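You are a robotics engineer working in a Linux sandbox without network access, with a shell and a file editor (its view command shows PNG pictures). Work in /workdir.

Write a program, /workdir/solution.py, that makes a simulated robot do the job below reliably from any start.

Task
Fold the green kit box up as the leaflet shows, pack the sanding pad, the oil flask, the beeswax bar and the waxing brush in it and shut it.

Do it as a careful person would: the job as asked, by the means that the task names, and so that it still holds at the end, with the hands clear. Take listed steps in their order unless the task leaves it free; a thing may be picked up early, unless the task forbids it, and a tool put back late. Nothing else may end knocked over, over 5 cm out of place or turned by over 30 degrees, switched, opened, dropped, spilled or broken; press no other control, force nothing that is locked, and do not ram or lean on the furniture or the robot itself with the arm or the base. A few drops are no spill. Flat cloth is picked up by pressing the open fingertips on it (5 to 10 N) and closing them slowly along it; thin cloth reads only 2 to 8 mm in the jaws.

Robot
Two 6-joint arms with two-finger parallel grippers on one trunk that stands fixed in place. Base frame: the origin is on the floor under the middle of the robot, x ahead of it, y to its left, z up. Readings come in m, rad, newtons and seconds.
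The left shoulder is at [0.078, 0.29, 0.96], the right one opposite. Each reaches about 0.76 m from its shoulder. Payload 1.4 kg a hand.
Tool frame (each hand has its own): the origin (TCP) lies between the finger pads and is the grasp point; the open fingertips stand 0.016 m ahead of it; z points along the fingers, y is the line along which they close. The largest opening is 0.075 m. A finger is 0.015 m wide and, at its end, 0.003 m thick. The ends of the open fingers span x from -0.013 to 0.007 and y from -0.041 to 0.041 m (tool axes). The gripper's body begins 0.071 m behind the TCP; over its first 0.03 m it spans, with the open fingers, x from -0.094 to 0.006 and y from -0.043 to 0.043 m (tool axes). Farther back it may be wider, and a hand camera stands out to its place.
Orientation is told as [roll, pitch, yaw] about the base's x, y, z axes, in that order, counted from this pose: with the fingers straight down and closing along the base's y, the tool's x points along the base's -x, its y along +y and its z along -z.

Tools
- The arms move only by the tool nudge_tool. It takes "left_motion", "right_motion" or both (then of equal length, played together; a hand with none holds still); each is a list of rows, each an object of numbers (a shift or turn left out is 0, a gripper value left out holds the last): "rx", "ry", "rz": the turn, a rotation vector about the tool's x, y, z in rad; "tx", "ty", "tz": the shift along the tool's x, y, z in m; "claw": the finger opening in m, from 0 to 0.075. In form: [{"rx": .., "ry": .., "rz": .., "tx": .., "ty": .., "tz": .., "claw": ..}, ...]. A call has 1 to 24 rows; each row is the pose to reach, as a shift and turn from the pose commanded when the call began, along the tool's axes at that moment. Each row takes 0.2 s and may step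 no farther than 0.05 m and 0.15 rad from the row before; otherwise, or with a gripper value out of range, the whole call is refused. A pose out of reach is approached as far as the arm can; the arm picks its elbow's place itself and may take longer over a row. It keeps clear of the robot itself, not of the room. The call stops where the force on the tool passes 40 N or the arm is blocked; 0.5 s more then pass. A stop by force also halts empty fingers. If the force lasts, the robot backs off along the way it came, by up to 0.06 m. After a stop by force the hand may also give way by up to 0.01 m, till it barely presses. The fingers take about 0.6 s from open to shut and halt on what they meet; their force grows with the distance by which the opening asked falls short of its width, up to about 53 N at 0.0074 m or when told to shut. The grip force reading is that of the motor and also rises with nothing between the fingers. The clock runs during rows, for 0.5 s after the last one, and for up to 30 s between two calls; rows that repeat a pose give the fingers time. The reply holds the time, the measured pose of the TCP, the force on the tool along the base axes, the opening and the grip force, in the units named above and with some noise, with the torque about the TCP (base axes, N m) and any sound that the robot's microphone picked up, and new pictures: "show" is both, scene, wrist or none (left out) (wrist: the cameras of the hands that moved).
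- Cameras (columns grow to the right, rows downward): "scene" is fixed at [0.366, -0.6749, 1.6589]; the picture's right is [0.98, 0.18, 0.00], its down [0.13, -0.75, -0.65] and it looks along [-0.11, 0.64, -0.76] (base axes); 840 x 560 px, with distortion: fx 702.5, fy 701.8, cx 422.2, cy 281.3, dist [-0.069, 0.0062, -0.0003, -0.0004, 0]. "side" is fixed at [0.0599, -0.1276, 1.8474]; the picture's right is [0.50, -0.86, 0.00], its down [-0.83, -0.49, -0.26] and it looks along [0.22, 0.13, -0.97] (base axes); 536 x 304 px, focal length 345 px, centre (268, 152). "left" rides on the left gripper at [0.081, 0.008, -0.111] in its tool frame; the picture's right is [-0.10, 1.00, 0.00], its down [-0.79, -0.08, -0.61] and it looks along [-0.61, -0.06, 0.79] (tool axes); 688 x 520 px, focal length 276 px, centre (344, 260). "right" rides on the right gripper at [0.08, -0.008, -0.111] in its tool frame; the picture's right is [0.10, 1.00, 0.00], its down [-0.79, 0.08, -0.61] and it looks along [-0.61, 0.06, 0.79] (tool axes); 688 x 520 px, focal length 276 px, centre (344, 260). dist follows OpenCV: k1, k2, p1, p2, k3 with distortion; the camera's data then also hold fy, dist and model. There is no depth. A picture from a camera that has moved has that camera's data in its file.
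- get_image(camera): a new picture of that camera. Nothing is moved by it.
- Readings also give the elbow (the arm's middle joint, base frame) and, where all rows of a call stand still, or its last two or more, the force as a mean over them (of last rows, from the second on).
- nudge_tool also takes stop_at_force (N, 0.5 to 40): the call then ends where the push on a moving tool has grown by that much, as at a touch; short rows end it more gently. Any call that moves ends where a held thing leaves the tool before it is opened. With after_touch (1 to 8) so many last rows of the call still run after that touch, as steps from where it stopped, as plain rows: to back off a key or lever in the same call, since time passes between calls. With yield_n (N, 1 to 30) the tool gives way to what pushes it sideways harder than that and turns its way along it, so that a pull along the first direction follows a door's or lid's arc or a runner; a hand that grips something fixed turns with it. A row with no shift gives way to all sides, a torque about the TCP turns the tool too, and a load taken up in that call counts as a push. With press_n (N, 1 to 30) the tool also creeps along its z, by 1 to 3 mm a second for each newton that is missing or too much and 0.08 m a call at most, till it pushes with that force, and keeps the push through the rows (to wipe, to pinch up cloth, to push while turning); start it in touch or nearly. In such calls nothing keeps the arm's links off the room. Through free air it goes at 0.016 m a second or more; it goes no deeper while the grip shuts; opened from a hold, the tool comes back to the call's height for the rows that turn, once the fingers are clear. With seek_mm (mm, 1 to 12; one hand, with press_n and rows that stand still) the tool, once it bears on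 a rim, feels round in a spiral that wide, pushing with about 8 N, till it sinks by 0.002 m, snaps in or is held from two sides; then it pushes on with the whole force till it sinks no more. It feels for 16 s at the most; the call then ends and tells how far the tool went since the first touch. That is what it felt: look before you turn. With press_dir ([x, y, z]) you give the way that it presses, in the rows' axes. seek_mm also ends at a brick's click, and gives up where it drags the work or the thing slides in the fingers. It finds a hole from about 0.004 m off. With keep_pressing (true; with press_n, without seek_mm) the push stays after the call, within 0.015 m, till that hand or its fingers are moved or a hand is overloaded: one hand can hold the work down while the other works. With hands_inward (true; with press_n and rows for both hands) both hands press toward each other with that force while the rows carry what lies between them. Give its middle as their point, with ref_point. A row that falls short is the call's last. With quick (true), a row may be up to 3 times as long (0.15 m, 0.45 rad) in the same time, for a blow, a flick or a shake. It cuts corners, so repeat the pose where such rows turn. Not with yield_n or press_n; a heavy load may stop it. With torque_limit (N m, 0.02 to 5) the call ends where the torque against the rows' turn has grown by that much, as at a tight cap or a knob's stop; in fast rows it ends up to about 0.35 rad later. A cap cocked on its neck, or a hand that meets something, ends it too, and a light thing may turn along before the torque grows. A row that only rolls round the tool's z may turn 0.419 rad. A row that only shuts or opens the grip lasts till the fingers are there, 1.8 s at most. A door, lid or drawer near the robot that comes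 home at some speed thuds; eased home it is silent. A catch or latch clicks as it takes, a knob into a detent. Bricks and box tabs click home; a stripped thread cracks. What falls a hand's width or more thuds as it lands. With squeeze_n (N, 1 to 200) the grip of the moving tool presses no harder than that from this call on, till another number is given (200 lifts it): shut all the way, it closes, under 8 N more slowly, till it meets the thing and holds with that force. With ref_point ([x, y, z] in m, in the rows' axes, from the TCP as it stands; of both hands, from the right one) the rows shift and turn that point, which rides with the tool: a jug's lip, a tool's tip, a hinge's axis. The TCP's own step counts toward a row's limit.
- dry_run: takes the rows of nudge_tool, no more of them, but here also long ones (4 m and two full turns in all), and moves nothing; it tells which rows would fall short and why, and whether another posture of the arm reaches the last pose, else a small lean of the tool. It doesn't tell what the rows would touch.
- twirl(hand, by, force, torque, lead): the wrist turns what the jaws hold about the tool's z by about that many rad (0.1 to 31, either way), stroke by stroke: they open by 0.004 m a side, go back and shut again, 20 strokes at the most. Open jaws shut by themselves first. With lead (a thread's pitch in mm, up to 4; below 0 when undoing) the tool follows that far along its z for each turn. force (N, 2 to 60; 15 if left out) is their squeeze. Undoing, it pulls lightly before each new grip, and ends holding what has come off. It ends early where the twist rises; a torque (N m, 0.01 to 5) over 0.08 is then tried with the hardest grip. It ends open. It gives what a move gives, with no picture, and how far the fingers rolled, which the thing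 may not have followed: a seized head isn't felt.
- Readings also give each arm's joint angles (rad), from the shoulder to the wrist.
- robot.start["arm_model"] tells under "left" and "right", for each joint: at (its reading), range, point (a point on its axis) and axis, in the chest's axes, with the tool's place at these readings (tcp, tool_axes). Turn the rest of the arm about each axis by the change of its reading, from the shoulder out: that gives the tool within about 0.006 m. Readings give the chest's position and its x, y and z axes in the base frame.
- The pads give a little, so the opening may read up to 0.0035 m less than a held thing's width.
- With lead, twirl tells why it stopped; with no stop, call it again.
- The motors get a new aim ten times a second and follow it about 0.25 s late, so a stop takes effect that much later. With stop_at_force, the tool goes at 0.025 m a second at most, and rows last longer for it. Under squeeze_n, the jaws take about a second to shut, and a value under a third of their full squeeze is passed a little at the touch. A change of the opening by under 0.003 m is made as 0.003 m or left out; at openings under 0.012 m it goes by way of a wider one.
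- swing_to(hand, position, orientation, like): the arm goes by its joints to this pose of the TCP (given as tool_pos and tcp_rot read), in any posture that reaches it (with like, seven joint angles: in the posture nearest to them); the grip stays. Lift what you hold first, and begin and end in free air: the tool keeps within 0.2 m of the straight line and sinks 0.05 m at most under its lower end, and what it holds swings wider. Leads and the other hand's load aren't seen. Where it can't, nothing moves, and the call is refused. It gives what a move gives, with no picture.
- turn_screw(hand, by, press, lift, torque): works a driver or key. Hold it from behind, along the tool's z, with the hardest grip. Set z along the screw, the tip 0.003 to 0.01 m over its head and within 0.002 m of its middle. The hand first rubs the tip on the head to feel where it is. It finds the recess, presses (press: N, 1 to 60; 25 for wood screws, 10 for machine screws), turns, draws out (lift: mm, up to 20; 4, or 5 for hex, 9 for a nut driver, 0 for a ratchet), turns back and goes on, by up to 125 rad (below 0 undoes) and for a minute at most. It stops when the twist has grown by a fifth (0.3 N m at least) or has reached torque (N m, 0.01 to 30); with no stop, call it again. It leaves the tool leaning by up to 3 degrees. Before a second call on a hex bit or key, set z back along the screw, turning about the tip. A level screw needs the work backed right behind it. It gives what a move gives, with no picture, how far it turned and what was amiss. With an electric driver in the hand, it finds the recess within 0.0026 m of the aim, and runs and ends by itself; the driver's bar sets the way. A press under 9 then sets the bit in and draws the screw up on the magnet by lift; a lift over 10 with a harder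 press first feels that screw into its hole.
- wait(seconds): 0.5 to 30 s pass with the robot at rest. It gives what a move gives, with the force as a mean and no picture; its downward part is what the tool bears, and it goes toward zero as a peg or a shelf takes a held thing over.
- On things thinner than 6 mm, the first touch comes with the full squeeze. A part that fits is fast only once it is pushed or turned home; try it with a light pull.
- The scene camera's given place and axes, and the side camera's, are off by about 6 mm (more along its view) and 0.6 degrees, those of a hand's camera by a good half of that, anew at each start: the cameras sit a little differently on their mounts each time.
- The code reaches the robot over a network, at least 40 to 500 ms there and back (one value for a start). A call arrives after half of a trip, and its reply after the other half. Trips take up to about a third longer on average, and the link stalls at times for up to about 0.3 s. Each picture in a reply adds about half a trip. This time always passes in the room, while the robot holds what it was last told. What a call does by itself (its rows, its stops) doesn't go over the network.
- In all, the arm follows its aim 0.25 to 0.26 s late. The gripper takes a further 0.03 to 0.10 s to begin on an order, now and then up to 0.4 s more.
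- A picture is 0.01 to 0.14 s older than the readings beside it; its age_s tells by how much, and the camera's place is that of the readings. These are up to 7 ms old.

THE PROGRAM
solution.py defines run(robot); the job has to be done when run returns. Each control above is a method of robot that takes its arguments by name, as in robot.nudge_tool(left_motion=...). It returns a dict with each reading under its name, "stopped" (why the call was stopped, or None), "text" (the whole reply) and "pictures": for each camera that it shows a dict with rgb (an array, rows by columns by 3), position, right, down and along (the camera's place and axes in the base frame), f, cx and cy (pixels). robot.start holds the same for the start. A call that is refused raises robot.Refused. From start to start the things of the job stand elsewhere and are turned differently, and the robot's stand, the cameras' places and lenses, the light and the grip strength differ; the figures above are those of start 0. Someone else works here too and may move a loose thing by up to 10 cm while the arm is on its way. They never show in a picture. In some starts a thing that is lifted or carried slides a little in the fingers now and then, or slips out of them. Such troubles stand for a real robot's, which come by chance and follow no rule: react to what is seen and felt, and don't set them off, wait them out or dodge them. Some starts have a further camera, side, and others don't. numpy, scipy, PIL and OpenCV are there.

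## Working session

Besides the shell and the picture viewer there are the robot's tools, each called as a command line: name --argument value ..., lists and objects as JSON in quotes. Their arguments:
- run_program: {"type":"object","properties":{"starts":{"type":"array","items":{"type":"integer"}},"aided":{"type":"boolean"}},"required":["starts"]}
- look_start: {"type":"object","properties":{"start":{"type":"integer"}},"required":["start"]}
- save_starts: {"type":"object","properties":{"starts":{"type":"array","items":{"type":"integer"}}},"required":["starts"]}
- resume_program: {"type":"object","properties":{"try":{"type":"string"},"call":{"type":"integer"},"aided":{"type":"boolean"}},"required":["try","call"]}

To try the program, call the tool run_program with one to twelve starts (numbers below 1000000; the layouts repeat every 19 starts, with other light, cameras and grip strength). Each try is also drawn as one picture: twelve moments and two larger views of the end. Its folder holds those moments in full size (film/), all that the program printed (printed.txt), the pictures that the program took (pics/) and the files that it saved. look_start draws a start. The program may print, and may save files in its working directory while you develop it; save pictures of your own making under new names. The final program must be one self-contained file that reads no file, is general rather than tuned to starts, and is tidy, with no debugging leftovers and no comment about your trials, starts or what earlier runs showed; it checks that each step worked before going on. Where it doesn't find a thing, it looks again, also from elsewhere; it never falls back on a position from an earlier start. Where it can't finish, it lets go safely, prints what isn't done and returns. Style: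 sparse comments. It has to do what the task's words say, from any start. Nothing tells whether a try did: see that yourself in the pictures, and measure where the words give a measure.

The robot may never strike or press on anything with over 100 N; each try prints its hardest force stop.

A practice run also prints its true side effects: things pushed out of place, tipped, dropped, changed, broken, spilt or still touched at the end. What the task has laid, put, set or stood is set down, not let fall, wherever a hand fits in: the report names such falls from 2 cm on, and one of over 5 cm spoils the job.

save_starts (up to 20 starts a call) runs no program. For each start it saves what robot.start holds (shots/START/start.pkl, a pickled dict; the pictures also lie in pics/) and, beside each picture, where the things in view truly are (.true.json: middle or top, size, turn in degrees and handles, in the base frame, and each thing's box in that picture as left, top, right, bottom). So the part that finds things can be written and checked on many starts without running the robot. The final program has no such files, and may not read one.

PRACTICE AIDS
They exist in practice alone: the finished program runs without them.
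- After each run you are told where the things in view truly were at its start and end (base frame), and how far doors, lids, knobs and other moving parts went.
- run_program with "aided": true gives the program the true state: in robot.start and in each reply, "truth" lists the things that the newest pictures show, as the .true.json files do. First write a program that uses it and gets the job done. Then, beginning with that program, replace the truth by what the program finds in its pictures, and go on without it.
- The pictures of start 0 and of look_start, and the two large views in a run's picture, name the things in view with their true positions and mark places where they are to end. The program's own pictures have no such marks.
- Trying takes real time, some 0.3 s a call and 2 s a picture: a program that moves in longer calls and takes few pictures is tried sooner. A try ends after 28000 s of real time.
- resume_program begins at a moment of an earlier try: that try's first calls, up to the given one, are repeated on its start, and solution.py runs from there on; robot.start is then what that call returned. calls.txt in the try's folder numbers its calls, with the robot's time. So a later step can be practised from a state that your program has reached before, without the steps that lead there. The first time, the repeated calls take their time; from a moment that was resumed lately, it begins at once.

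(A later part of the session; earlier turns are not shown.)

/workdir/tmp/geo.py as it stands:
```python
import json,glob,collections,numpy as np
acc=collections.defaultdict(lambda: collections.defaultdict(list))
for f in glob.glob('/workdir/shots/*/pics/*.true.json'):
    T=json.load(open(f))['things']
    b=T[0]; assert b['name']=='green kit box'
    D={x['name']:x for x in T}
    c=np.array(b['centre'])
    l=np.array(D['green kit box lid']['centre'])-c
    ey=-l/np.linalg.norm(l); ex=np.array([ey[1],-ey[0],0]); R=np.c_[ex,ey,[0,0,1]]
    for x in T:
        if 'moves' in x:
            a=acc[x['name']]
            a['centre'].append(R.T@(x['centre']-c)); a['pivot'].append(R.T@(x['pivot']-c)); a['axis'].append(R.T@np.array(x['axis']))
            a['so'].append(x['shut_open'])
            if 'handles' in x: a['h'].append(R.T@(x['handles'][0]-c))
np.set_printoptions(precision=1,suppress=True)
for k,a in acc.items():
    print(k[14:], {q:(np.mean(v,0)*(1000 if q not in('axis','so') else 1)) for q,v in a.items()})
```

```bash
cd /workdir && cat src/kin.py src/arm.py src/box.py src/geo.py
```

```text
from itertools import product

import numpy as np
import cv2
from scipy.ndimage import map_coordinates
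from scipy.spatial import ConvexHull
from scipy.spatial.distance import cdist
from scipy.spatial.transform import Rotation as Rot

HANDS = ('left', 'right')
EX, EY, EZ = np.eye(3)
DOWN = np.diag([-1.0, 1.0, -1.0])
rad, deg = np.radians, np.degrees


def unit(v):
    v = np.asarray(v, float)
    return v / np.linalg.norm(v)


def expm(w):
    return cv2.Rodrigues(np.asarray(w, float))[0]


def logm(R):
    return Rot.from_matrix(R).as_rotvec()


def frame(R=np.eye(3), p=(0, 0, 0)):
    T = np.eye(4)
    T[:3, :3], T[:3, 3] = R, p
    return T


def inv(T):
    return frame(T[:3, :3].T, -T[:3, :3].T @ T[:3, 3])


def apply(T, pts):
    return np.asarray(pts, float) @ T[:3, :3].T + T[:3, 3]


def wrap(a):
    return (a + np.pi) % (2 * np.pi) - np.pi


# ---------------------------------------------------------------- arm kinematics
# joints: base yaw, shoulder, elbow, wrist pitch, wrist yaw, roll
UPPER, FORE, FORE_BEND, WRIST = 0.264, 0.2523, 0.2417, 0.074
TOOL_OFFSET = np.array([0.044, 0.0, 0.1667])
Q_LOW = np.array([-2.55, -1.53, 0.27, -1.535, -1.535, -2.059])
Q_HIGH = np.array([2.55, 2.05, 3.05, 1.535, 1.535, 2.059])
BASES = {'left': np.array([0.06, 0.3, 0.96]), 'right': np.array([0.06, -0.3, 0.96])}


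def chain(hand, q):
    """The tool's pose, and a point and the axis of each joint."""
    R = expm(EZ * q[0])
    side = R[:, 1]
    pts = [BASES[hand], BASES[hand] + 0.02 * R[:, 0]]
    pts.append(pts[1] + UPPER * (R @ [np.sin(q[1]), 0, np.cos(q[1])]))
    a = q[1] + q[2] - FORE_BEND
    pts.append(pts[2] + FORE * (R @ [np.sin(a), 0, np.cos(a)]))
    R = R @ expm(EY * (q[1] + q[2] + q[3]))
    pts += 2 * [pts[3] + WRIST * R[:, 2]]
    axes = [EZ, side, side, side, R[:, 0]]
    R = R @ expm(EX * q[4]) @ expm(EZ * q[5])
    axes.append(R[:, 2])
    return frame(R, pts[4] + R @ TOOL_OFFSET), np.array(pts), np.array(axes)


def fk(hand, q):
    return chain(hand, q)[0]


def ik(hand, T):
    """Joint angles of a tool pose, and the length by which the arm falls short (below 0: to spare)."""
    R = T[:3, :3]
    w = T[:3, 3] - R @ TOOL_OFFSET - BASES[hand]
    yaw = np.arctan2(w[1], w[0])
    L = expm(-EZ * yaw) @ R
    pitch = np.arctan2(L[0, 2], L[2, 2]) % (2 * np.pi)
    swing = -np.arcsin(np.clip(L[1, 2], -1, 1))
    roll = np.arctan2(L[1, 0], L[1, 1])
    r = np.hypot(w[0], w[1]) - 0.02 - WRIST * np.sin(pitch)
    h = w[2] - WRIST * np.cos(pitch)
    d = np.hypot(r, h)
    bend = np.arccos(np.clip((d * d - UPPER ** 2 - FORE ** 2) / (2 * UPPER * FORE), -1, 1))
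    shoulder = np.arctan2(r, h) - np.arctan2(FORE * np.sin(bend), UPPER + FORE * np.cos(bend))
    elbow = bend + FORE_BEND
    return np.array([yaw, shoulder, elbow, pitch - shoulder - elbow, swing, roll]), d - UPPER - FORE


def jacobian(hand, q):
    T, pts, axes = chain(hand, q)
    return np.vstack([np.cross(axes, T[:3, 3] - pts).T, axes.T])


def read_pose(reply, hand):
    return frame(Rot.from_euler('xyz', reply[hand + '_tcp_rot']).as_matrix() @ DOWN, reply[hand + '_tool_pos'])


# ---------------------------------------------------------------- true arm pose from the readings
FRICTION = np.array([4.5, 12.0, 10.0, 7.5, 7.5, 7.0]) / 1000
STIFFNESS = np.array([75.0, 75.0, 80.0, 14.0, 12.0, 10.0])
BACKLASH = np.array([3.4, 0.7, 0.3, 0.3, 0.8, 0.7]) / 1000
# joint offsets, sag per N m, base turn and shift, camera turn and shift
PRIOR_MEAN = np.r_[np.zeros(6), 0.001, 0.001, 0.01, 0.01, np.zeros(12)]
PRIOR_SD = np.r_[[0.015] * 3, [0.045] * 3, 0.001, 0.0015, 0.005, 0.008, [0.006] * 3, [0.003] * 3, [0.005] * 3, [0.003] * 3]
TIP_Z = 0.016
MOST_OFFSET = 0.2  # an arm that lags its aim by much more counts as blocked


def gravity_torques(hand, q):
    T, pts, axes = chain(hand, q)
    mass = np.array([1.47, 0.98, 0.47, 0.4, 0.9])
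    at = np.array([(pts[1] + pts[2]) / 2, (pts[2] + pts[3]) / 2, pts[3], pts[4], apply(T, [-0.044, 0, -0.11])])
    out = []
    for j in range(1, 5):
        lever = mass[j - 1:] @ (at[j - 1:] - pts[j])
        out.append(9.81 * (lever[0] * axes[j][1] - lever[1] * axes[j][0]))
    return np.array(out)


class Arm:
    def __init__(self, hand, start):
        self.hand = hand
        self.x = PRIOR_MEAN.copy()
        self.mount = inv(read_pose(start, hand)) @ cam_pose(start['pictures'][hand])
        self.resync(start)
        self.read(start)

    def resync(self, reply):
        self.cmd = read_pose(reply, self.hand)
        self.aim = self.spring = ik(self.hand, self.cmd)[0]
        self.way, self.bias, self.fade, self.strain = np.zeros((4, 6))

    def read(self, reply):
        self.q = ik(self.hand, read_pose(reply, self.hand))[0]
        self.lag = np.tanh((ik(self.hand, self.cmd)[0] - self.q) / 0.004)
        self.width = reply[self.hand + '_width']
        self.grip = reply[self.hand + '_grip_force']
        self.force = np.array(reply.get(self.hand + '_mean force', reply[self.hand + '_wrist_force']))

    def true_pose(self, q, lag, x=None, load=None):
        x = self.x if x is None else x
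        load = gravity_torques(self.hand, q) if load is None else load
        return frame(expm(x[10:13]), x[13:16]) @ fk(self.hand, q + x[:6] + np.r_[0, x[6:10] * load, 0] - BACKLASH * lag)

    def camera_mount(self, x=None):
        x = self.x if x is None else x
        return self.mount @ frame(expm(x[16:19]), x[19:22])

    @property
    def pose(self):
        return self.true_pose(self.q, self.lag)

    @property
    def goal(self):
        return self.true_pose(self.aim, np.zeros(6))

    def joints_for(self, T):
        x = self.x
        q, short = ik(self.hand, inv(frame(expm(x[10:13]), x[13:16])) @ T)
        return q - x[:6] - np.r_[0, x[6:10] * gravity_torques(self.hand, q), 0], short

    def command(self, step):
        """The pose to command so that the soft joints come to the step's pose, or push from there with its force."""
        q, short = self.joints_for(step.T)
        if short > 0.02 or (q < Q_LOW - 0.15).any() or (q > Q_HIGH + 0.15).any():
            raise Trouble(f'a pose is out of the {self.hand} arm\'s reach')
        self.bias = np.where(np.abs(self.bias) > np.abs(self.fade), self.bias - self.fade, 0)
        offsets = self.bias + self.yielding(q, step.push, step.point)
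        offsets = offsets / max(1.0, np.abs(offsets).max() / MOST_OFFSET)
        spring, self.strain = q + offsets, offsets * STIFFNESS
        self.way = np.clip(self.way + (spring - self.spring) / 0.004, -1, 1)
        self.aim, self.spring = q, spring
        return fk(self.hand, np.clip(spring + (FRICTION + BACKLASH) * self.way, Q_LOW, Q_HIGH))

    def yielding(self, q, force, point):
        return self.levers(q, point) @ force / STIFFNESS

    def levers(self, q, point=(0, 0, TIP_Z)):
        T, pts, axes = chain(self.hand, q)
        return np.cross(axes, apply(T, point) - pts)

    def load(self, offsets):
        """The force at the fingertips that goes with these deflections of the joints."""
        return np.linalg.lstsq(self.levers(self.q) / (FRICTION * STIFFNESS)[:, None], offsets / FRICTION, rcond=None)[0]

    def make_up(self, gain, limit):
        self.bias = self.bias + gain * (self.aim - self.q + BACKLASH * self.lag)
        self.bias *= min(1.0, limit / (np.linalg.norm(self.load(self.bias)) + 1e-9))

    def rows(self, targets):
        out = []
        for T, claw in targets:
            D = inv(self.cmd) @ T
            out.append(dict(zip(('tx', 'ty', 'tz', 'rx', 'ry', 'rz'), map(float, np.r_[D[:3, 3], logm(D[:3, :3])]))))
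            if claw is not None:
                out[-1]['claw'] = float(np.clip(claw, 0, OPEN))
        self.cmd = targets[-1][0]
        return out


def between(A, B, t):
    return frame(A[:3, :3] @ expm(logm(A[:3, :3].T @ B[:3, :3]) * t), A[:3, 3] + (B[:3, 3] - A[:3, 3]) * t)


def line(A, B, step=0.03, turn=0.12):
    n = int(max(np.linalg.norm(B[:3, 3] - A[:3, 3]) / step, np.linalg.norm(logm(A[:3, :3].T @ B[:3, :3])) / turn)) + 1
    return [between(A, B, (i + 1) / n) for i in range(n)]


def tool(z, x=None, y=None):
    """Tool axes with z along z and with x or y as near as can be to the given way."""
    z = unit(z)
    x = np.cross(y, z) if x is None else np.asarray(x, float)
    x = unit(x - z * (x @ z))
    return np.c_[x, np.cross(z, x), z]


def at_point(R, point, own=(0, 0, TIP_Z)):
    """The tool pose with axes R that puts the hand's own point at the given point."""
    return frame(R, np.asarray(point, float) - R @ np.asarray(own, float))


# ---------------------------------------------------------------- the box
# Flat, in mm: the base's middle is the origin, the front wall lies toward +y and the lid toward -y.
TABLE = 0.74
CARD = 0.003


def panel_table():
    """For each panel: its parent, a point of its crease, the way it runs from there, and its outline."""
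    def rect(x0, x1, y0, y1):
        return [(x0, y0), (x1, y0), (x1, y1), (x0, y1)]
    wing = [(87.1, -134), (96, -136), (105.5, -142.3), (114.5, -152.8), (123.3, -166.5), (131.8, -183), (131.8, -242.4), (87.1, -259.5)]
    ear = [(95, 70.8), (142.6, 70.8), (142.6, 112), (132.7, 131), (95, 131)]
    table = {
        'base': (None, (0, 0), (1, 0), rect(-91.5, 91.5, -74.1, 74.1)),
        'front wall': ('base', (0, 74.1), (0, 1), rect(-92.8, 92.8, 74.1, 127)),
        'wall top': ('front wall', (0, 127), (0, 1), rect(-88.8, 88.8, 127, 134)),
        'inner wall': ('wall top', (0, 134), (0, 1), [(-88.6, 134), (88.6, 134), (85.3, 186), (-85.3, 186)]),
        'back wall': ('base', (0, -74.1), (0, -1), rect(-91.8, 91.8, -127.1, -74.1)),
        'lid': ('back wall', (0, -127.1), (0, -1), rect(-87.3, 87.3, -264.9, -127.1)),
        'flap': ('lid', (0, -264.9), (0, -1), [(-82, -264.9), (82, -264.9), (71.5, -309.4), (-71.5, -309.4)])}
    for s, name in ((1, 'left'), (-1, 'right')):
        table[name + ' side'] = ('base', (91.5 * s, 0), (s, 0), rect(91.5 * s, 144.6 * s, -72.2, 72.2))
        table[name + ' wing'] = ('lid', (87.1 * s, -212), (s, 0), [(x * s, y) for x, y in wing])
        for t, end in ((1, 'front'), (-1, 'back')):
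            table[f'{name} {end} ear'] = (name + ' side', (118.8 * s, 70.8 * t), (0, t), [(x * s, y * t) for x, y in ear])
    return table


class Panel:
    """Its own frame lies in the crease, x running out along the card and z out of its inner face."""

    def __init__(self, parent, pivot, out, outline):
        self.parent = parent
        self.flat = frame(np.c_[[*out, 0], [-out[1], out[0], 0], EZ], np.r_[pivot, 1.5] / 1000)
        self.outline = apply(inv(self.flat), np.c_[outline, np.full(len(outline), 1.5)] / 1000)
        self.low, self.high = self.outline.min(0) - EZ * CARD / 2, self.outline.max(0) + EZ * CARD / 2
        self.length, self.width = self.high[0], self.high[1] - self.low[1]


PANELS = {name: Panel(*entry) for name, entry in panel_table().items()}
LINKS = {name: inv(PANELS[p.parent].flat) @ p.flat if p.parent else p.flat for name, p in PANELS.items()}


def bend(angle):
    c, s = np.cos(rad(angle)), np.sin(rad(angle))
    return frame([[c, 0, -s], [0, 1, 0], [s, 0, c]])


def kept_angle(angle):
    """What a crease keeps of a fold."""
    return max(0.0, 0.56 * (angle - 12), 0.65 * angle - 14.4)


class Box:
    def __init__(self, pose, angles=None):
        self.pose, self.angles = pose, dict(angles or dict.fromkeys(PANELS, 0.0))
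        self.frames = {}
        for name, panel in PANELS.items():
            self.frames[name] = self.frames.get(panel.parent, pose) @ LINKS[name] @ bend(self.angles[name])

    def folded(self, angles):
        return Box(self.pose, {**self.angles, **angles})

    def moved(self, pose):
        return Box(pose, self.angles)

    def crease(self, name):
        return self.frames[PANELS[name].parent] @ LINKS[name]

    def gaps(self, spheres, names=PANELS):
        out = np.full(len(spheres), 1.0)
        for name in names:
            F, panel = self.frames[name], PANELS[name]
            p = (spheres[:, :3] - F[:3, 3]) @ F[:3, :3]
            out = np.minimum(out, np.linalg.norm(p - np.clip(p, panel.low, panel.high), axis=1))
        return out - spheres[:, 3]


# ---------------------------------------------------------------- shapes of the hands
OPEN = 0.075
# a finger from its tip back, in mm: z, the x of its sloping back, its thickness; its front is at x = 7
PROFILE = np.array([(16, -3, 1.5), (-13, -25, 6), (-36, -48, 14), (-55, -92, 21), (-71, -92, 21)])


def finger_at(z):
    return [np.interp(-z, -PROFILE[:, 0], PROFILE[:, i]) for i in (1, 2)]


def finger_spheres():
    out = []
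    for z in (15, 9, 2, -6, -15, -25, -37, -50, -64):
        back, thick = finger_at(z)
        out += [(x, thick / 2, z, thick / 2) for x in np.linspace(back + thick / 4, 7 - thick / 2, int((7 - back) / max(thick, 9)) + 2)]
    return np.array(out) / 1000


def finger_edges():
    out = []
    for z in np.arange(16, -56, -1.5):
        back, thick = finger_at(z)
        out += [(x, y, z) for x in (7, back) for y in (0, thick)]
    return np.array(out) / 1000


FINGER, EDGES = finger_spheres(), finger_edges()
BODY = np.array([(x, y, -86, 19) for x in (-80, -56, -32, -8) for y in (-29, 0, 29)] + [(-44, 0, z, 32) for z in (-115, -140, -165, -190)]
                + [(x, 0, -123, 9) for x in (0, 15, 30, 45, 60)] + [(86, 0, -120, 24)]) / 1000
# how far each sphere of an arm lies behind the fingertips
SETBACK = np.r_[np.tile(TIP_Z - FINGER[:, 2], 2), TIP_Z - BODY[:, 2], np.full(14, 0.3)]


def arm_spheres(hand, T, width, q):
    own = np.vstack([(FINGER + [0, width / 2, 0, 0]) * [1, s, 1, 1] for s in (1, -1)] + [BODY])
    _, pts, axes = chain(hand, q)
    links = [np.r_[pts[4] + 0.06 * s * axes[4], 0.04] for s in (1, -1)] + [np.r_[pts[3], 0.05]]
    links += [np.r_[a + (b - a) * t, 0.045] for a, b, n in ((pts[3], pts[2], 6), (pts[2], pts[1], 5)) for t in np.arange(1, n + 1) / n]
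    return np.vstack([np.c_[apply(T, own[:, :3]), own[:, 3]], links])


def gaps_between(A, B):
    return (cdist(A[:, :3], B[:, :3]) - B[:, 3]).min(1) - A[:, 3]


def gaps_to_block(spheres, F, low, high):
    p = (spheres[:, :3] - F[:3, 3]) @ F[:3, :3]
    return np.linalg.norm(p - np.clip(p, low, high), axis=1) - spheres[:, 3]


def turn(axis, degrees):
    return expm(np.asarray(axis, float) * rad(degrees))


def shifted(T, by):
    return frame(T[:3, :3], T[:3, 3] + by)
```

resume_program --try "031_start15" --call 346 --aided true

```text
start 15: the program ran to its end; ended at 540 s after 0 calls; force stops 0; side effects: care box is still touched; picture: runs/032_start15/film.png
truly, at the start (base frame, m): green kit box middle [0.437, 0.067, 0.741], turned 166.0 degrees; sanding pad middle [0.413, -0.312, 0.749], turned 79.0 degrees; green kit box inside top [0.437, 0.066, 0.743], turned 166.0 degrees; oil flask middle [0.683, -0.333, 0.749], turned 162.0 degrees; beeswax bar middle [0.541, -0.334, 0.749], turned 72.0 degrees; waxing brush middle [0.314, -0.339, 0.749], turned -85.0 degrees; green kit box right back ear middle [0.298, -0.001, 0.741], turned to 0.0 degrees (shut 90.0, open 0.0); green kit box right lid wing middle [0.285, -0.1, 0.741], turned to 0.0 degrees (shut 90.0, open 0.0); green kit box right side middle [0.322, 0.096, 0.741], turned to 0.0 degrees (shut 90.0, open 0.0); green kit box lid flap middle [0.368, -0.211, 0.741], turned to 0.0 degrees (shut 90.0, open 0.0); green kit box back wall middle [0.413, -0.031, 0.741], turned to -0.0 degrees (shut 90.0, open 0.0); green kit box lid middle [0.39, -0.123, 0.741], turned to -0.0 degrees (shut 90.0, open 0.0); green kit box right front ear middle [0.347, 0.193, 0.741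], turned to -0.0 degrees (shut 90.0, open 0.0); green kit box left lid wing middle [0.493, -0.152, 0.741], turned to 0.0 degrees (shut 90.0, open 0.0); green kit box left back ear middle [0.527, -0.058, 0.741], turned to 0.0 degrees (shut 90.0, open 0.0); green kit box front wall middle [0.461, 0.165, 0.741], turned to -0.0 degrees (shut 90.0, open 0.0)
truly, at the end (base frame, m): green kit box middle [0.442, 0.068, 0.741], turned 166.0 degrees; sanding pad middle [0.413, -0.312, 0.749], turned 79.0 degrees; green kit box inside top [0.441, 0.066, 0.743], turned 166.0 degrees; oil flask middle [0.683, -0.333, 0.749], turned 162.0 degrees; beeswax bar middle [0.541, -0.334, 0.749], turned 72.0 degrees; waxing brush middle [0.314, -0.339, 0.749], turned -85.0 degrees; green kit box right front ear middle [0.399, 0.152, 0.768], turned to 89.6 degrees (shut 90.0, open 0.0); green kit box back wall middle [0.417, -0.03, 0.742], turned to 0.2 degrees (shut 90.0, open 0.0); green kit box inner wall middle [0.458, 0.133, 0.769], turned to 94.6 degrees (shut 90.0, open 0.0); green kit box front wall middle [0.46, 0.14, 0.768], turned to 89.5 degrees (shut 90.0, open 0.0); green kit box wall top middle [0.459, 0.136, 0.795], turned to 84.6 degrees (shut 90.0, open 0.0); green kit box right side middle [0.353, 0.09, 0.768], turned to 89.0 degrees (shut 90.0, open 0.0); green kit box left side middle [0.531, 0.045, 0.768], turned to 89.0 degrees (shut 90.0, open 0.0); green kit box right back ear middle [0.324, -0.005, 0.768], turned to -8.4 degrees (shut 90.0, open 0.0); green kit box left back ear middle [0.506, -0.052, 0.768], turned to -0.0 degrees (shut 90.0, open 0.0); green kit box lid middle [0.393, -0.123, 0.742], turned to -0.2 degrees (shut 90.0, open 0.0)
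truly, parts that move: green kit box right back ear turns from 90 (shut) to 0 (open) degrees: 0 at the start, -8.4 to 0 on the way, -8.4 at the end; green kit box right lid wing turns from 90 (shut) to 0 (open) degrees: 0 at the start, 0 to 0 on the way, 0 at the end; green kit box right side turns from 90 (shut) to 0 (open) degrees: 0 at the start, 0 to 89 on the way, 89 at the end; green kit box lid flap turns from 90 (shut) to 0 (open) degrees: 0 at the start, 0 to 0 on the way, 0 at the end; green kit box back wall turns from 90 (shut) to 0 (open) degrees: -0 at the start, -0 to 0.3 on the way, 0.2 at the end; green kit box lid turns from 90 (shut) to 0 (open) degrees: -0 at the start, -0.3 to -0 on the way, -0.2 at the end; green kit box right front ear turns from 90 (shut) to 0 (open) degrees: -0 at the start, -0 to 90 on the way, 89.6 at the end; green kit box left lid wing turns from 90 (shut) to 0 (open) degrees: 0 at the start, 0 to 0 on the way, 0 at the end
TROUBLE a pose is out of the left arm's reach
```

```bash
cd /workdir && cat src/rig.py src/dev.py src/p1.py
```

```text
# ---------------------------------------------------------------- moving
HOPELESS = 60


class Trouble(Exception):
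    pass


class Setback(Trouble):
    pass


class Step:
    """A pose of the hand, with its opening, the force that it pushes with, and the box as it then stands.

    Where the work can give way in one direction only, that is its normal, and load is the force expected along it.
    """

    def __init__(self, T, claw=None, push=np.zeros(3), point=(0, 0, TIP_Z), box=None, normal=None, load=0.0, slant=np.zeros(3)):
        self.T, self.claw, self.push, self.point, self.box = T, claw, push, point, box
        self.normal, self.load, self.slant = normal, load, slant


def tip_of(T):
    return apply(T, (0, 0, TIP_Z))


def stand_gap(spheres):
    return gaps_to_block(spheres[:-5], np.eye(4), (-0.3, -0.5, 0), (0.15, 0.5, 0.89)).min() - 0.026


def other(hand):
    return HANDS[hand == 'left']


class Rig:
    carrying = None

    def __init__(self, robot):
        self.robot, self.reply = robot, robot.start
        self.arms = {hand: Arm(hand, robot.start) for hand in HANDS}
        self.sight = Sight(self.arms, robot.start['pictures'])
        self.leaflet = None
        self.sounds = []
        self.holder = self.holding = None

    def note(self, reply):
        self.reply = reply
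        for arm in self.arms.values():
            arm.read(reply)
        self.sounds += [word for word in ('click', 'thud') if word in reply['text']]

    @property
    def box(self):
        return self.sight.box

    def pictures(self, *cameras):
        out = []
        for name in cameras:
            if name in HANDS or name in self.sight.mounts:
                data = self.robot.get_image(camera=name)['pictures'][name]
                if name in HANDS:
                    self.arms[name].q = ik(name, cam_pose(data) @ inv(self.arms[name].mount))[0]
                out.append(self.sight.prepare(name, data))
        return out

    def look(self, *cameras):
        found = []
        for picture in self.pictures(*cameras):
            if picture.camera in HANDS and picture.camera != self.holder:
                self.sight.drift(picture.camera)
                self.sight.see_fingers(picture)
            found.append(self.sight.fit(picture))
        return max(found)

    def send(self, paths, rest=0, **options):
        """Plays the steps of one or both hands."""
        count = max(map(len, paths.values())) + rest
        rows, last = [], {hand: self.arms[hand].cmd for hand in paths}
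        for i in range(count):
            steps = {hand: path[min(i, len(path) - 1)] for hand, path in paths.items()}
            goal = {hand: self.arms[hand].command(step) for hand, step in steps.items()}
            parts = max(len(line(last[hand], goal[hand], 0.048, 0.145)) for hand in paths)
            rows += [{hand: (between(last[hand], goal[hand], (j + 1) / parts), steps[hand].claw) for hand in paths} for j in range(parts)]
            last = goal
        for k in range(0, len(rows), 24):
            motions = {hand + '_motion': self.arms[hand].rows([row[hand] for row in rows[k:k + 24]]) for hand in paths}
            reply = self.robot.nudge_tool(**motions, **options)
            self.note(reply)
            if reply['stopped']:
                for arm in self.arms.values():
                    arm.resync(reply)
                if 'left the tool' in reply['stopped'] and not self.carrying:
                    return self.send({**({self.holder: [self.holding]} if self.holder else {}), **{hand: path[-1:] for hand, path in paths.items()}}, 1, **options)
                self.holder = None
                raise Setback(reply['stopped'])
            if 'out of reach' in reply['text']:
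                self.fell_short(reply['text'])
        for hand in paths:
            if np.linalg.norm(tip_of(self.arms[hand].pose) - tip_of(self.arms[hand].goal)) > 0.04:
                self.reset(hand)
                raise Setback(f'the {hand} hand did not go where it was told')

    def fell_short(self, text):
        say('  SHORT', [l for l in text.split('\n') if 'out of reach' in l])

    def reset(self, hand):
        """Brings the arm's aim back to where the hand is."""
        target = np.array(self.reply[hand + '_tool_pos']) + 0.01 * EZ, self.reply[hand + '_tcp_rot']
        self.note(self.robot.swing_to(hand=hand, position=list(map(float, target[0])), orientation=list(map(float, target[1])), like=self.reply[hand + '_joint angles']))
        self.arms[hand].resync({hand + '_tool_pos': target[0], hand + '_tcp_rot': target[1]})
        if self.holder == hand:
            self.holder = None

    def move(self, hand, T, claw=None, step=0.03, **options):
        self.send({hand: [Step(P, claw) for P in line(self.arms[hand].goal, T, step)]}, **options)

    def follow(self, hand, steps, limit=14.0, gain=0.7):
        """Goes step by step against a load, making up for what the soft joints fall short."""
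        arm = self.arms[hand]
        free, extra = arm.bias, 0.0
        for step in steps:
            if step.normal is not None:
                force = np.clip(0.7 * step.load + extra, 0, limit)
                arm.bias = free + arm.levers(arm.q) @ (force * step.slant) / STIFFNESS
            self.send({hand: [step]})
            if step.normal is None:
                arm.make_up(gain, limit)
            else:
                behind = (tip_of(step.T) - tip_of(arm.pose)) @ step.normal
                extra = force - 0.7 * step.load + gain * behind / ((arm.levers(arm.q) @ step.normal) ** 2 / STIFFNESS).sum()
            self.trace(hand, step)

    def trace(self, hand, step):
        pass

    def ease(self, hand, steps, rows=5):
        """Goes through the steps while giving up what follow has made up."""
        arm = self.arms[hand]
        arm.fade = arm.bias / rows
        self.send({hand: steps}, rest=max(0, rows - len(steps)))
        arm.bias, arm.fade = np.zeros(6), np.zeros(6)

    # ------------------------------------------------------------ choosing how to hold the hand
    def spheres(self, hand):
        arm = self.arms[hand]
        return arm_spheres(hand, arm.pose, arm.width, arm.q)

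    def swept(self, hand, steps):
        arm = self.arms[hand]
        return np.vstack([arm_spheres(hand, s.T, arm.width if s.claw is None else s.claw, arm.joints_for(s.T)[0]) for s in steps])

    def reach_cost(self, hand, T):
        q, short = self.arms[hand].joints_for(T)
        over = np.maximum(np.maximum(Q_LOW - q, q - Q_HIGH) + rad(12), 0) / rad(6)
        return (over ** 4).sum() + (max(0, short + 0.04) / 0.018) ** 4, q

    def room_cost(self, hand, step, q, rival, free=False):
        """How near the arm comes to the furniture, the box and the other arm; free: the fingertips count too."""
        S = arm_spheres(hand, step.T, self.arms[hand].width if step.claw is None else step.claw, q)
        want = np.clip(0.2 * SETBACK - 0.006, 0.015 if free else -1, 0.025)
        near = (SETBACK > 0.05) | free
        gaps = {'table': (S[:, 2] - S[:, 3] - TABLE - want)[near],
                'leaflet': gaps_to_block(S, self.leaflet, (0, -0.225, 0), (0.05, 0.225, 0.31)) - np.maximum(want, 0.004),
                'stand': 2 * stand_gap(S),
                'box': ((step.box or self.box).gaps(S) - want * 0.7)[near],
                'arm': gaps_between(S, rival) - 0.02 if rival is not None else np.ones(1)}
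        self.tight = {name: gap.min() for name, gap in gaps.items()}
        return sum((max(0, -gap) / 0.006) ** 3 for gap in self.tight.values())

    def strain_cost(self, hand, step, q):
        """How near the command for the step's force comes to the most that the joints take, and to the stand."""
        offsets = self.arms[hand].yielding(q, step.push + min(step.load, 14) * step.slant, step.point)
        if not offsets.any():
            return 0.0
        aim = q + offsets
        over = np.maximum(np.maximum(Q_LOW - aim, aim - Q_HIGH), 0).max()
        return (max(0, np.abs(offsets).max() / MOST_OFFSET - 0.7) / 0.2) ** 2 + (over / 0.05) ** 2 + (max(0, -stand_gap(arm_spheres(hand, fk(hand, aim), OPEN, aim))) / 0.003) ** 3

    def cost(self, hand, steps, rival, ceiling=np.inf, free=False):
        reach = [self.reach_cost(hand, step.T) for step in steps]
        worst = max(c for c, _ in reach) + sum(np.abs(a[1] - b[1]).max() > 2.5 for a, b in zip(reach, reach[1:])) * 100
        room = 0.0
        for step, (_, q) in zip(steps, reach):
            if worst + room >= ceiling:
                break
            room = max(room, self.room_cost(hand, step, q, rival, free) + self.strain_cost(hand, step, q))
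        return worst + room

    def choose(self, hand, options, steps_of, rival=None, ceiling=HOPELESS, free=False):
        """Of (dislike, option) pairs, the option whose steps are best in reach and clear, and its cost."""
        best, pick = ceiling, None
        for dislike, option in sorted(options, key=lambda pair: pair[0]):
            if dislike >= best:
                break
            cost = dislike + self.cost(hand, steps_of(option), rival, best - dislike, free)
            if cost < best:
                best, pick = cost, option
        return pick, best

    # ------------------------------------------------------------ through free air
    def joint_path(self, hand, poses):
        arm = self.arms[hand]
        qs = [arm.joints_for(T)[0] for T in poses]
        out = []
        for a, b in zip(qs, qs[1:]):
            count = int(np.abs(b - a).max() / 0.11) + 1
            out += [arm.true_pose(a + (b - a) * (i + 1) / count, np.zeros(6)) for i in range(count)]
        return out

    def raised(self, hand, T, height):
        """The pose lifted till the fingertips are that high over the table, drawn in as far as the reach needs."""
        T = shifted(T, EZ * max(0, TABLE + height - apply(T, (0, 0, TIP_Z))[2]))
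        inward = unit((BASES[hand] - T[:3, 3]) * [1, 1, 0])
        q = self.arms[hand].joints_for(T)[0]
        for _ in range(12):
            q, short = self.arms[hand].joints_for(T)
            if short < -0.01:
                break
            T = shifted(T, 0.01 * inward)
        return self.arms[hand].true_pose(np.clip(q, Q_LOW + 0.04, Q_HIGH - 0.04), np.zeros(6))

    def route(self, hand, T, claw):
        """The clearest of some ways to the pose: out from where the hand is, over, and in."""
        arm, rival = self.arms[hand], self.spheres(other(hand))
        here, best = arm.goal, (np.inf, None)
        ways = [(height * 8 + 0.7 * by_home + 6 * (out + into), height, by_home, out, into)
                for height, by_home, out, into in product((0.08, 0.12, 0.17, 0.23, 0.28), (0, 1, 2), (0, 0.05), (0, 0.05))]
        for dislike, height, by_home, out, into in sorted(ways):
            if dislike >= best[0] or best[0] < 3:
                break
            start, end = here @ frame(p=-out * EZ), T @ frame(p=-into * EZ)
            top, over = self.raised(hand, start, height), self.raised(hand, end, height)
            via = [self.raised(hand, home_pose(hand), height)] * (by_home == 2) + [self.raised(hand, between(top, over, 0.5) @ frame(p=-0.1 * EZ), height)] * (by_home == 1)
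            leaving = self.joint_path(hand, [here] + line(here, start, 0.025) + line(start, top, 0.025))
            coming = self.joint_path(hand, [top] + via + line(over, end, 0.025) + line(end, T, 0.025))
            steps = [Step(P) for P in leaving] + [Step(P, claw) for P in coming]
            cost = dislike
            for step in steps:
                free = min(np.linalg.norm(tip_of(step.T) - tip_of(P)) for P in (here, T)) > 0.045
                cost = max(cost, dislike + self.room_cost(hand, step, arm.joints_for(step.T)[0], rival, free) * (1 if free else 0.3))
                if cost >= best[0]:
                    break
            else:
                best = cost, steps
        return best

    def travel(self, hand, T, claw=None):
        self.travel_cost, steps = self.route(hand, T, claw)
        self.send({hand: thinned(self.arms[hand].goal, steps) + [Step(T, claw)]})


def thinned(T, steps):
    """The steps without those that lie close to the one before."""
    out = []
    for step in steps:
        if len(line(T, step.T, 0.015, 0.06)) > 1:
            out.append(step)
            T = step.T
    return out


def home_pose(hand):
    return frame(DOWN, (0.33, 0.33 if hand == 'left' else -0.36, TABLE + 0.19))

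import pickle, base64, zlib, time
np.set_printoptions(precision=1, suppress=True, linewidth=170)
LOG = None
def say(*a): print(*a, file=LOG, flush=True) if LOG else print(*a)
def short(n): return ''.join(w[0] for w in n.split()) if ' ' in n else n[:2]
EDGE = {(372, 185): .165}
class Spy:
    def __init__(self, robot, g): self.robot, self.g, self.start, self.Refused = robot, g, robot.start, robot.Refused; self.cmd = {h: g.arms[h].cmd for h in HANDS}
    def get_image(self, **k): r = self.robot.get_image(**k); self.g.seen(r); return r
    def wait(self, **k): r = self.robot.wait(**k); self.g.seen(r); return r
    def swing_to(self, **k):
        r = self.robot.swing_to(**k); self.g.seen(r); h = k['hand']; say('  SWING', h, r['stopped'])
        self.cmd[h] = read_pose({h + '_tool_pos': k['position'], h + '_tcp_rot': k['orientation']}, h); return r
    def nudge_tool(self, **k):
        rows = {h: [(self.cmd[h] @ frame(expm([w['r' + c] for c in 'xyz']), [w['t' + c] for c in 'xyz']), w.get('claw')) for w in k[h + '_motion']] for h in HANDS if h + '_motion' in k}
        r = self.robot.nudge_tool(**k); self.g.seen(r)
        for h in rows: self.cmd[h] = read_pose(r, h) if r['stopped'] else rows[h][-1][0]
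        self.g.record.append(dict(call=self.g.calls, rows=rows, opt={a: b for a, b in k.items() if 'motion' not in a}, reply={a: b for a, b in r.items() if a != 'pictures'}))
        if r['stopped']:
            self.cmd = {h: read_pose(r, h) for h in HANDS}
            say('  STOPPED', r['stopped'])
            for h in rows: say('  STOP call', self.g.calls, h, 'rows', len(rows[h]), 'q', deg(ik(h, read_pose(r, h))[0]), 'last', deg(ik(h, rows[h][-1][0])[0]))
        return r
def dump(g):
    d = {k: v for k, v in g.__dict__.items() if k not in ('robot', 'reply', 'arms', 'sight', 'holding', 'log', 'record')}
    s = g.holding
    d.update(arm_dicts={h: dict(a.__dict__) for h, a in g.arms.items()}, sight_dict={k: v for k, v in g.sight.__dict__.items() if k not in ('arms', 'known', 'last')}, hold_state=s and (s.T, s.claw, s.push, s.point))
    return pickle.dumps(d)
def restore(g, data):
    g.__dict__.update(pickle.loads(data))
    g.arms = {h: Arm.__new__(Arm) for h in HANDS}; g.sight = Sight.__new__(Sight)
    g.sight.__dict__.update(g.__dict__.pop('sight_dict'), arms=g.arms, known=(None, None))
    for h, d in g.__dict__.pop('arm_dicts').items(): g.arms[h].__dict__.update(d, x=g.sight.x[Sight.PARTS[h]])
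    s = g.__dict__.pop('hold_state'); g.holding = s and Step(*s)
    return g
class DevRig(Rig):
    parts = 1; verbose = True; blind = False
    def __init__(self, robot, state=None):
        self.calls = 0; self.true = dict.fromkeys(PANELS, 0.0); self.things = {}; self.log = []
        if state: restore(self, zlib.decompress(base64.b64decode(state))); self.sounds = []; self.reply = robot.start
        else: Rig.__init__(self, robot)
        self.record = []; self.robot = Spy(robot, self)
        self.calls -= 1; self.seen(robot.start)
    def mark(self, name):
        open(f'ck_{name}_{self.calls}.txt', 'w').write(base64.b64encode(zlib.compress(dump(self))).decode())
        say('MARK', name, self.calls, 't', self.time, self.status())
    def seen(self, r):
        self.calls += 1; self.time = r.get('time', getattr(self, 'time', 0))
        if 'click' in r['text'] or 'thud' in r['text']: say('  SOUND', [l for l in r['text'].split('\n') if 'click' in l or 'thud' in l])
        for x in r.get('truth') or []:
            if 'now' in x: self.true[x['name'][14:].replace('lid wing', 'wing').replace('lid flap', 'flap')] = x['now']
            else: self.things[x['name']] = x
    def true_pose(self):
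        b = self.things['green kit box']
        return frame(turn(EZ, b['yaw'] + 180), (*b['centre'][:2], TABLE))
    def peek(self):
        self.sight.expect({k: v for k, v in self.true.items() if k != 'base'}, 1.0)
        if self.blind: B = self.true_pose(); self.sight.x[56:59] = B[0, 3], B[1, 3], np.arctan2(B[1, 0], B[0, 0])
    def status(self):
        if 'green kit box' not in self.things: return ''
        b = self.things['green kit box']
        return ' '.join(f'{short(k)}={v:.0f}' for k, v in self.true.items() if abs(v) > 1.5) + f" | {b['centre'][0]:.3f} {b['centre'][1]:.3f} {b['yaw']:.0f}" + (f" tilt {b['tilt']}" if b['tilt'] else '')
    def belief(self):
        b = self.box
        return ' '.join(f'{short(k)}={v:.0f}' for k, v in b.angles.items() if abs(v) > 1.5) + f" | {b.pose[0, 3]:.3f} {b.pose[1, 3]:.3f} {deg(wrap(self.sight.x[58] + np.pi)):.0f}"
    def trace(self, h, s):
        if self.verbose:
            a = self.arms[h]; B = self.box.pose[:3, :3]
            want = ' '.join(f'{short(k)}:{v:.0f}' for k, v in s.box.angles.items() if abs(v - self.box.angles[k]) > 2) if s.box else ''
            say(f'   {self.calls} {h[0]} {want} err', (apply(a.pose, s.point) - apply(s.T, s.point)) @ B * 1000, 'load', a.load(a.spring - a.q) @ B, f'w {a.width * 1000:.0f}/{-1 if s.claw is None else s.claw * 1000:.0f} g {a.grip:.0f}', self.status())
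    def held_state(self):
        if self.holder:
            a = self.arms[self.holder]; say('   holder', self.holder, 'tip err', (apply(a.pose, self.holding.point) - apply(self.holding.T, self.holding.point)) * 1000, 'load', a.load(a.spring - a.q), 'F', a.force)
    def planned(self, hand, what, option, cost, steps_of):
        tight = {}; reach = 0; self.held_state()
        for s in steps_of(option):
            c, q = self.reach_cost(hand, s.T); reach = max(reach, c); self.room_cost(hand, s, q, self.spheres(other(hand)))
            for k, v in self.tight.items(): tight[k] = min(v, tight.get(k, 1))
        say(f'{hand[0]} {what}', str(option).replace('np.float64', ''), f'cost {cost:.1f} reach {reach:.1f}', {k: round(v * 1000) for k, v in tight.items() if v < 0})
    def pictures(self, *cams):
        if self.blind: return []
        out = Rig.pictures(self, *cams)
        for i, p in enumerate(out): self.log.append(dict(cam=p.camera, call=self.calls - len(out) + 1 + i, state=zlib.compress(dump(self))))
        return out
    def look(self, *cams):
        if self.blind: self.peek(); return 1.0
        tips = {h: apply(inv(self.box.pose), tip_of(self.arms[h].pose)) for h in cams if h in HANDS}
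        f = Rig.look(self, *cams)
        say(f'  {self.calls} look', *cams, f'{f:.2f}', *[(apply(inv(self.box.pose), tip_of(self.arms[h].pose)) - t) * 1000 for h, t in tips.items()], self.belief(), ' TRUE', self.status())
        return f
    def snap(self, *cams): self.pictures(*cams)
def run(robot):
    global LOG
    LOG = open('log.txt', 'w')
    g = DevRig(robot, STATE)
    try: play(g)
    except Trouble as e: say('TROUBLE', e); print('TROUBLE', e)
    finally:
        say('END', g.calls, g.time, g.status())
        pickle.dump(g.log, open('log.pkl', 'wb')); pickle.dump((g.record, {h: a.__dict__ for h, a in g.arms.items()}), open('record.pkl', 'wb'))
STATE = None

BASE=[('base',s) for s in ((0,-0.03),(0,0.03),(0,-0.05),(0,0.05),(0,0))]
def opening(g):
    if not g.blind:
        P=[g.sight.prepare(c,d) for c,d in g.robot.start['pictures'].items()]
        say('found', find_box(g,P), g.belief(), g.status()); g.leaflet=find_leaflet(g,P)
    for h in HANDS: g.travel(h, home_pose(h))
    g.look('scene','side')
    for h in HANDS: calibrate(g,h); g.travel(h, home_pose(h))
    g.mark('cal')
def until(g,done,op,*a,n=4):
    for k in range(n):
        if done(): return
        try: op(g,*a)
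        except Setback as e: say('SETBACK',e); g.sight.loosen(0.01)
        g.snap('scene',*[h for h in HANDS if h!=g.holder]); g.peek(); say('=>',g.status())
    if not done(): raise Trouble('gave up')
def sides(g):
    for name in sorted(('right side','left side'), key=lambda n: -g.box.frames[n][0,3]):
        until(g,lambda: g.box.angles[name]>14, peel,[name],[0,0.03,-0.03,0.055,-0.055],BASE)
        until(g,lambda: g.box.angles[name]>70, fold_over,name,155,[0,0.03,-0.03,0.05,-0.05],BASE,n=2)
    g.mark('sides')
def ears(g,end,holds=BASE):
    for name in (f'right {end} ear',f'left {end} ear'): until(g,lambda: g.box.angles[name]>72, fold_ear,name,holds,n=2)
    g.mark(end+'ears')
def front(g):
    until(g,lambda: sum(g.box.angles[n] for n in FRONT)>12, peel,['wall top','inner wall'],[0,0.012,-0.012],BASE)
    g.mark('peeled')
    until(g,lambda: g.box.angles['inner wall']>85, roll_front,BASE,n=1)
    g.mark('tray')
def play(g):
    opening(g); sides(g); ears(g,'front'); front(g)
```

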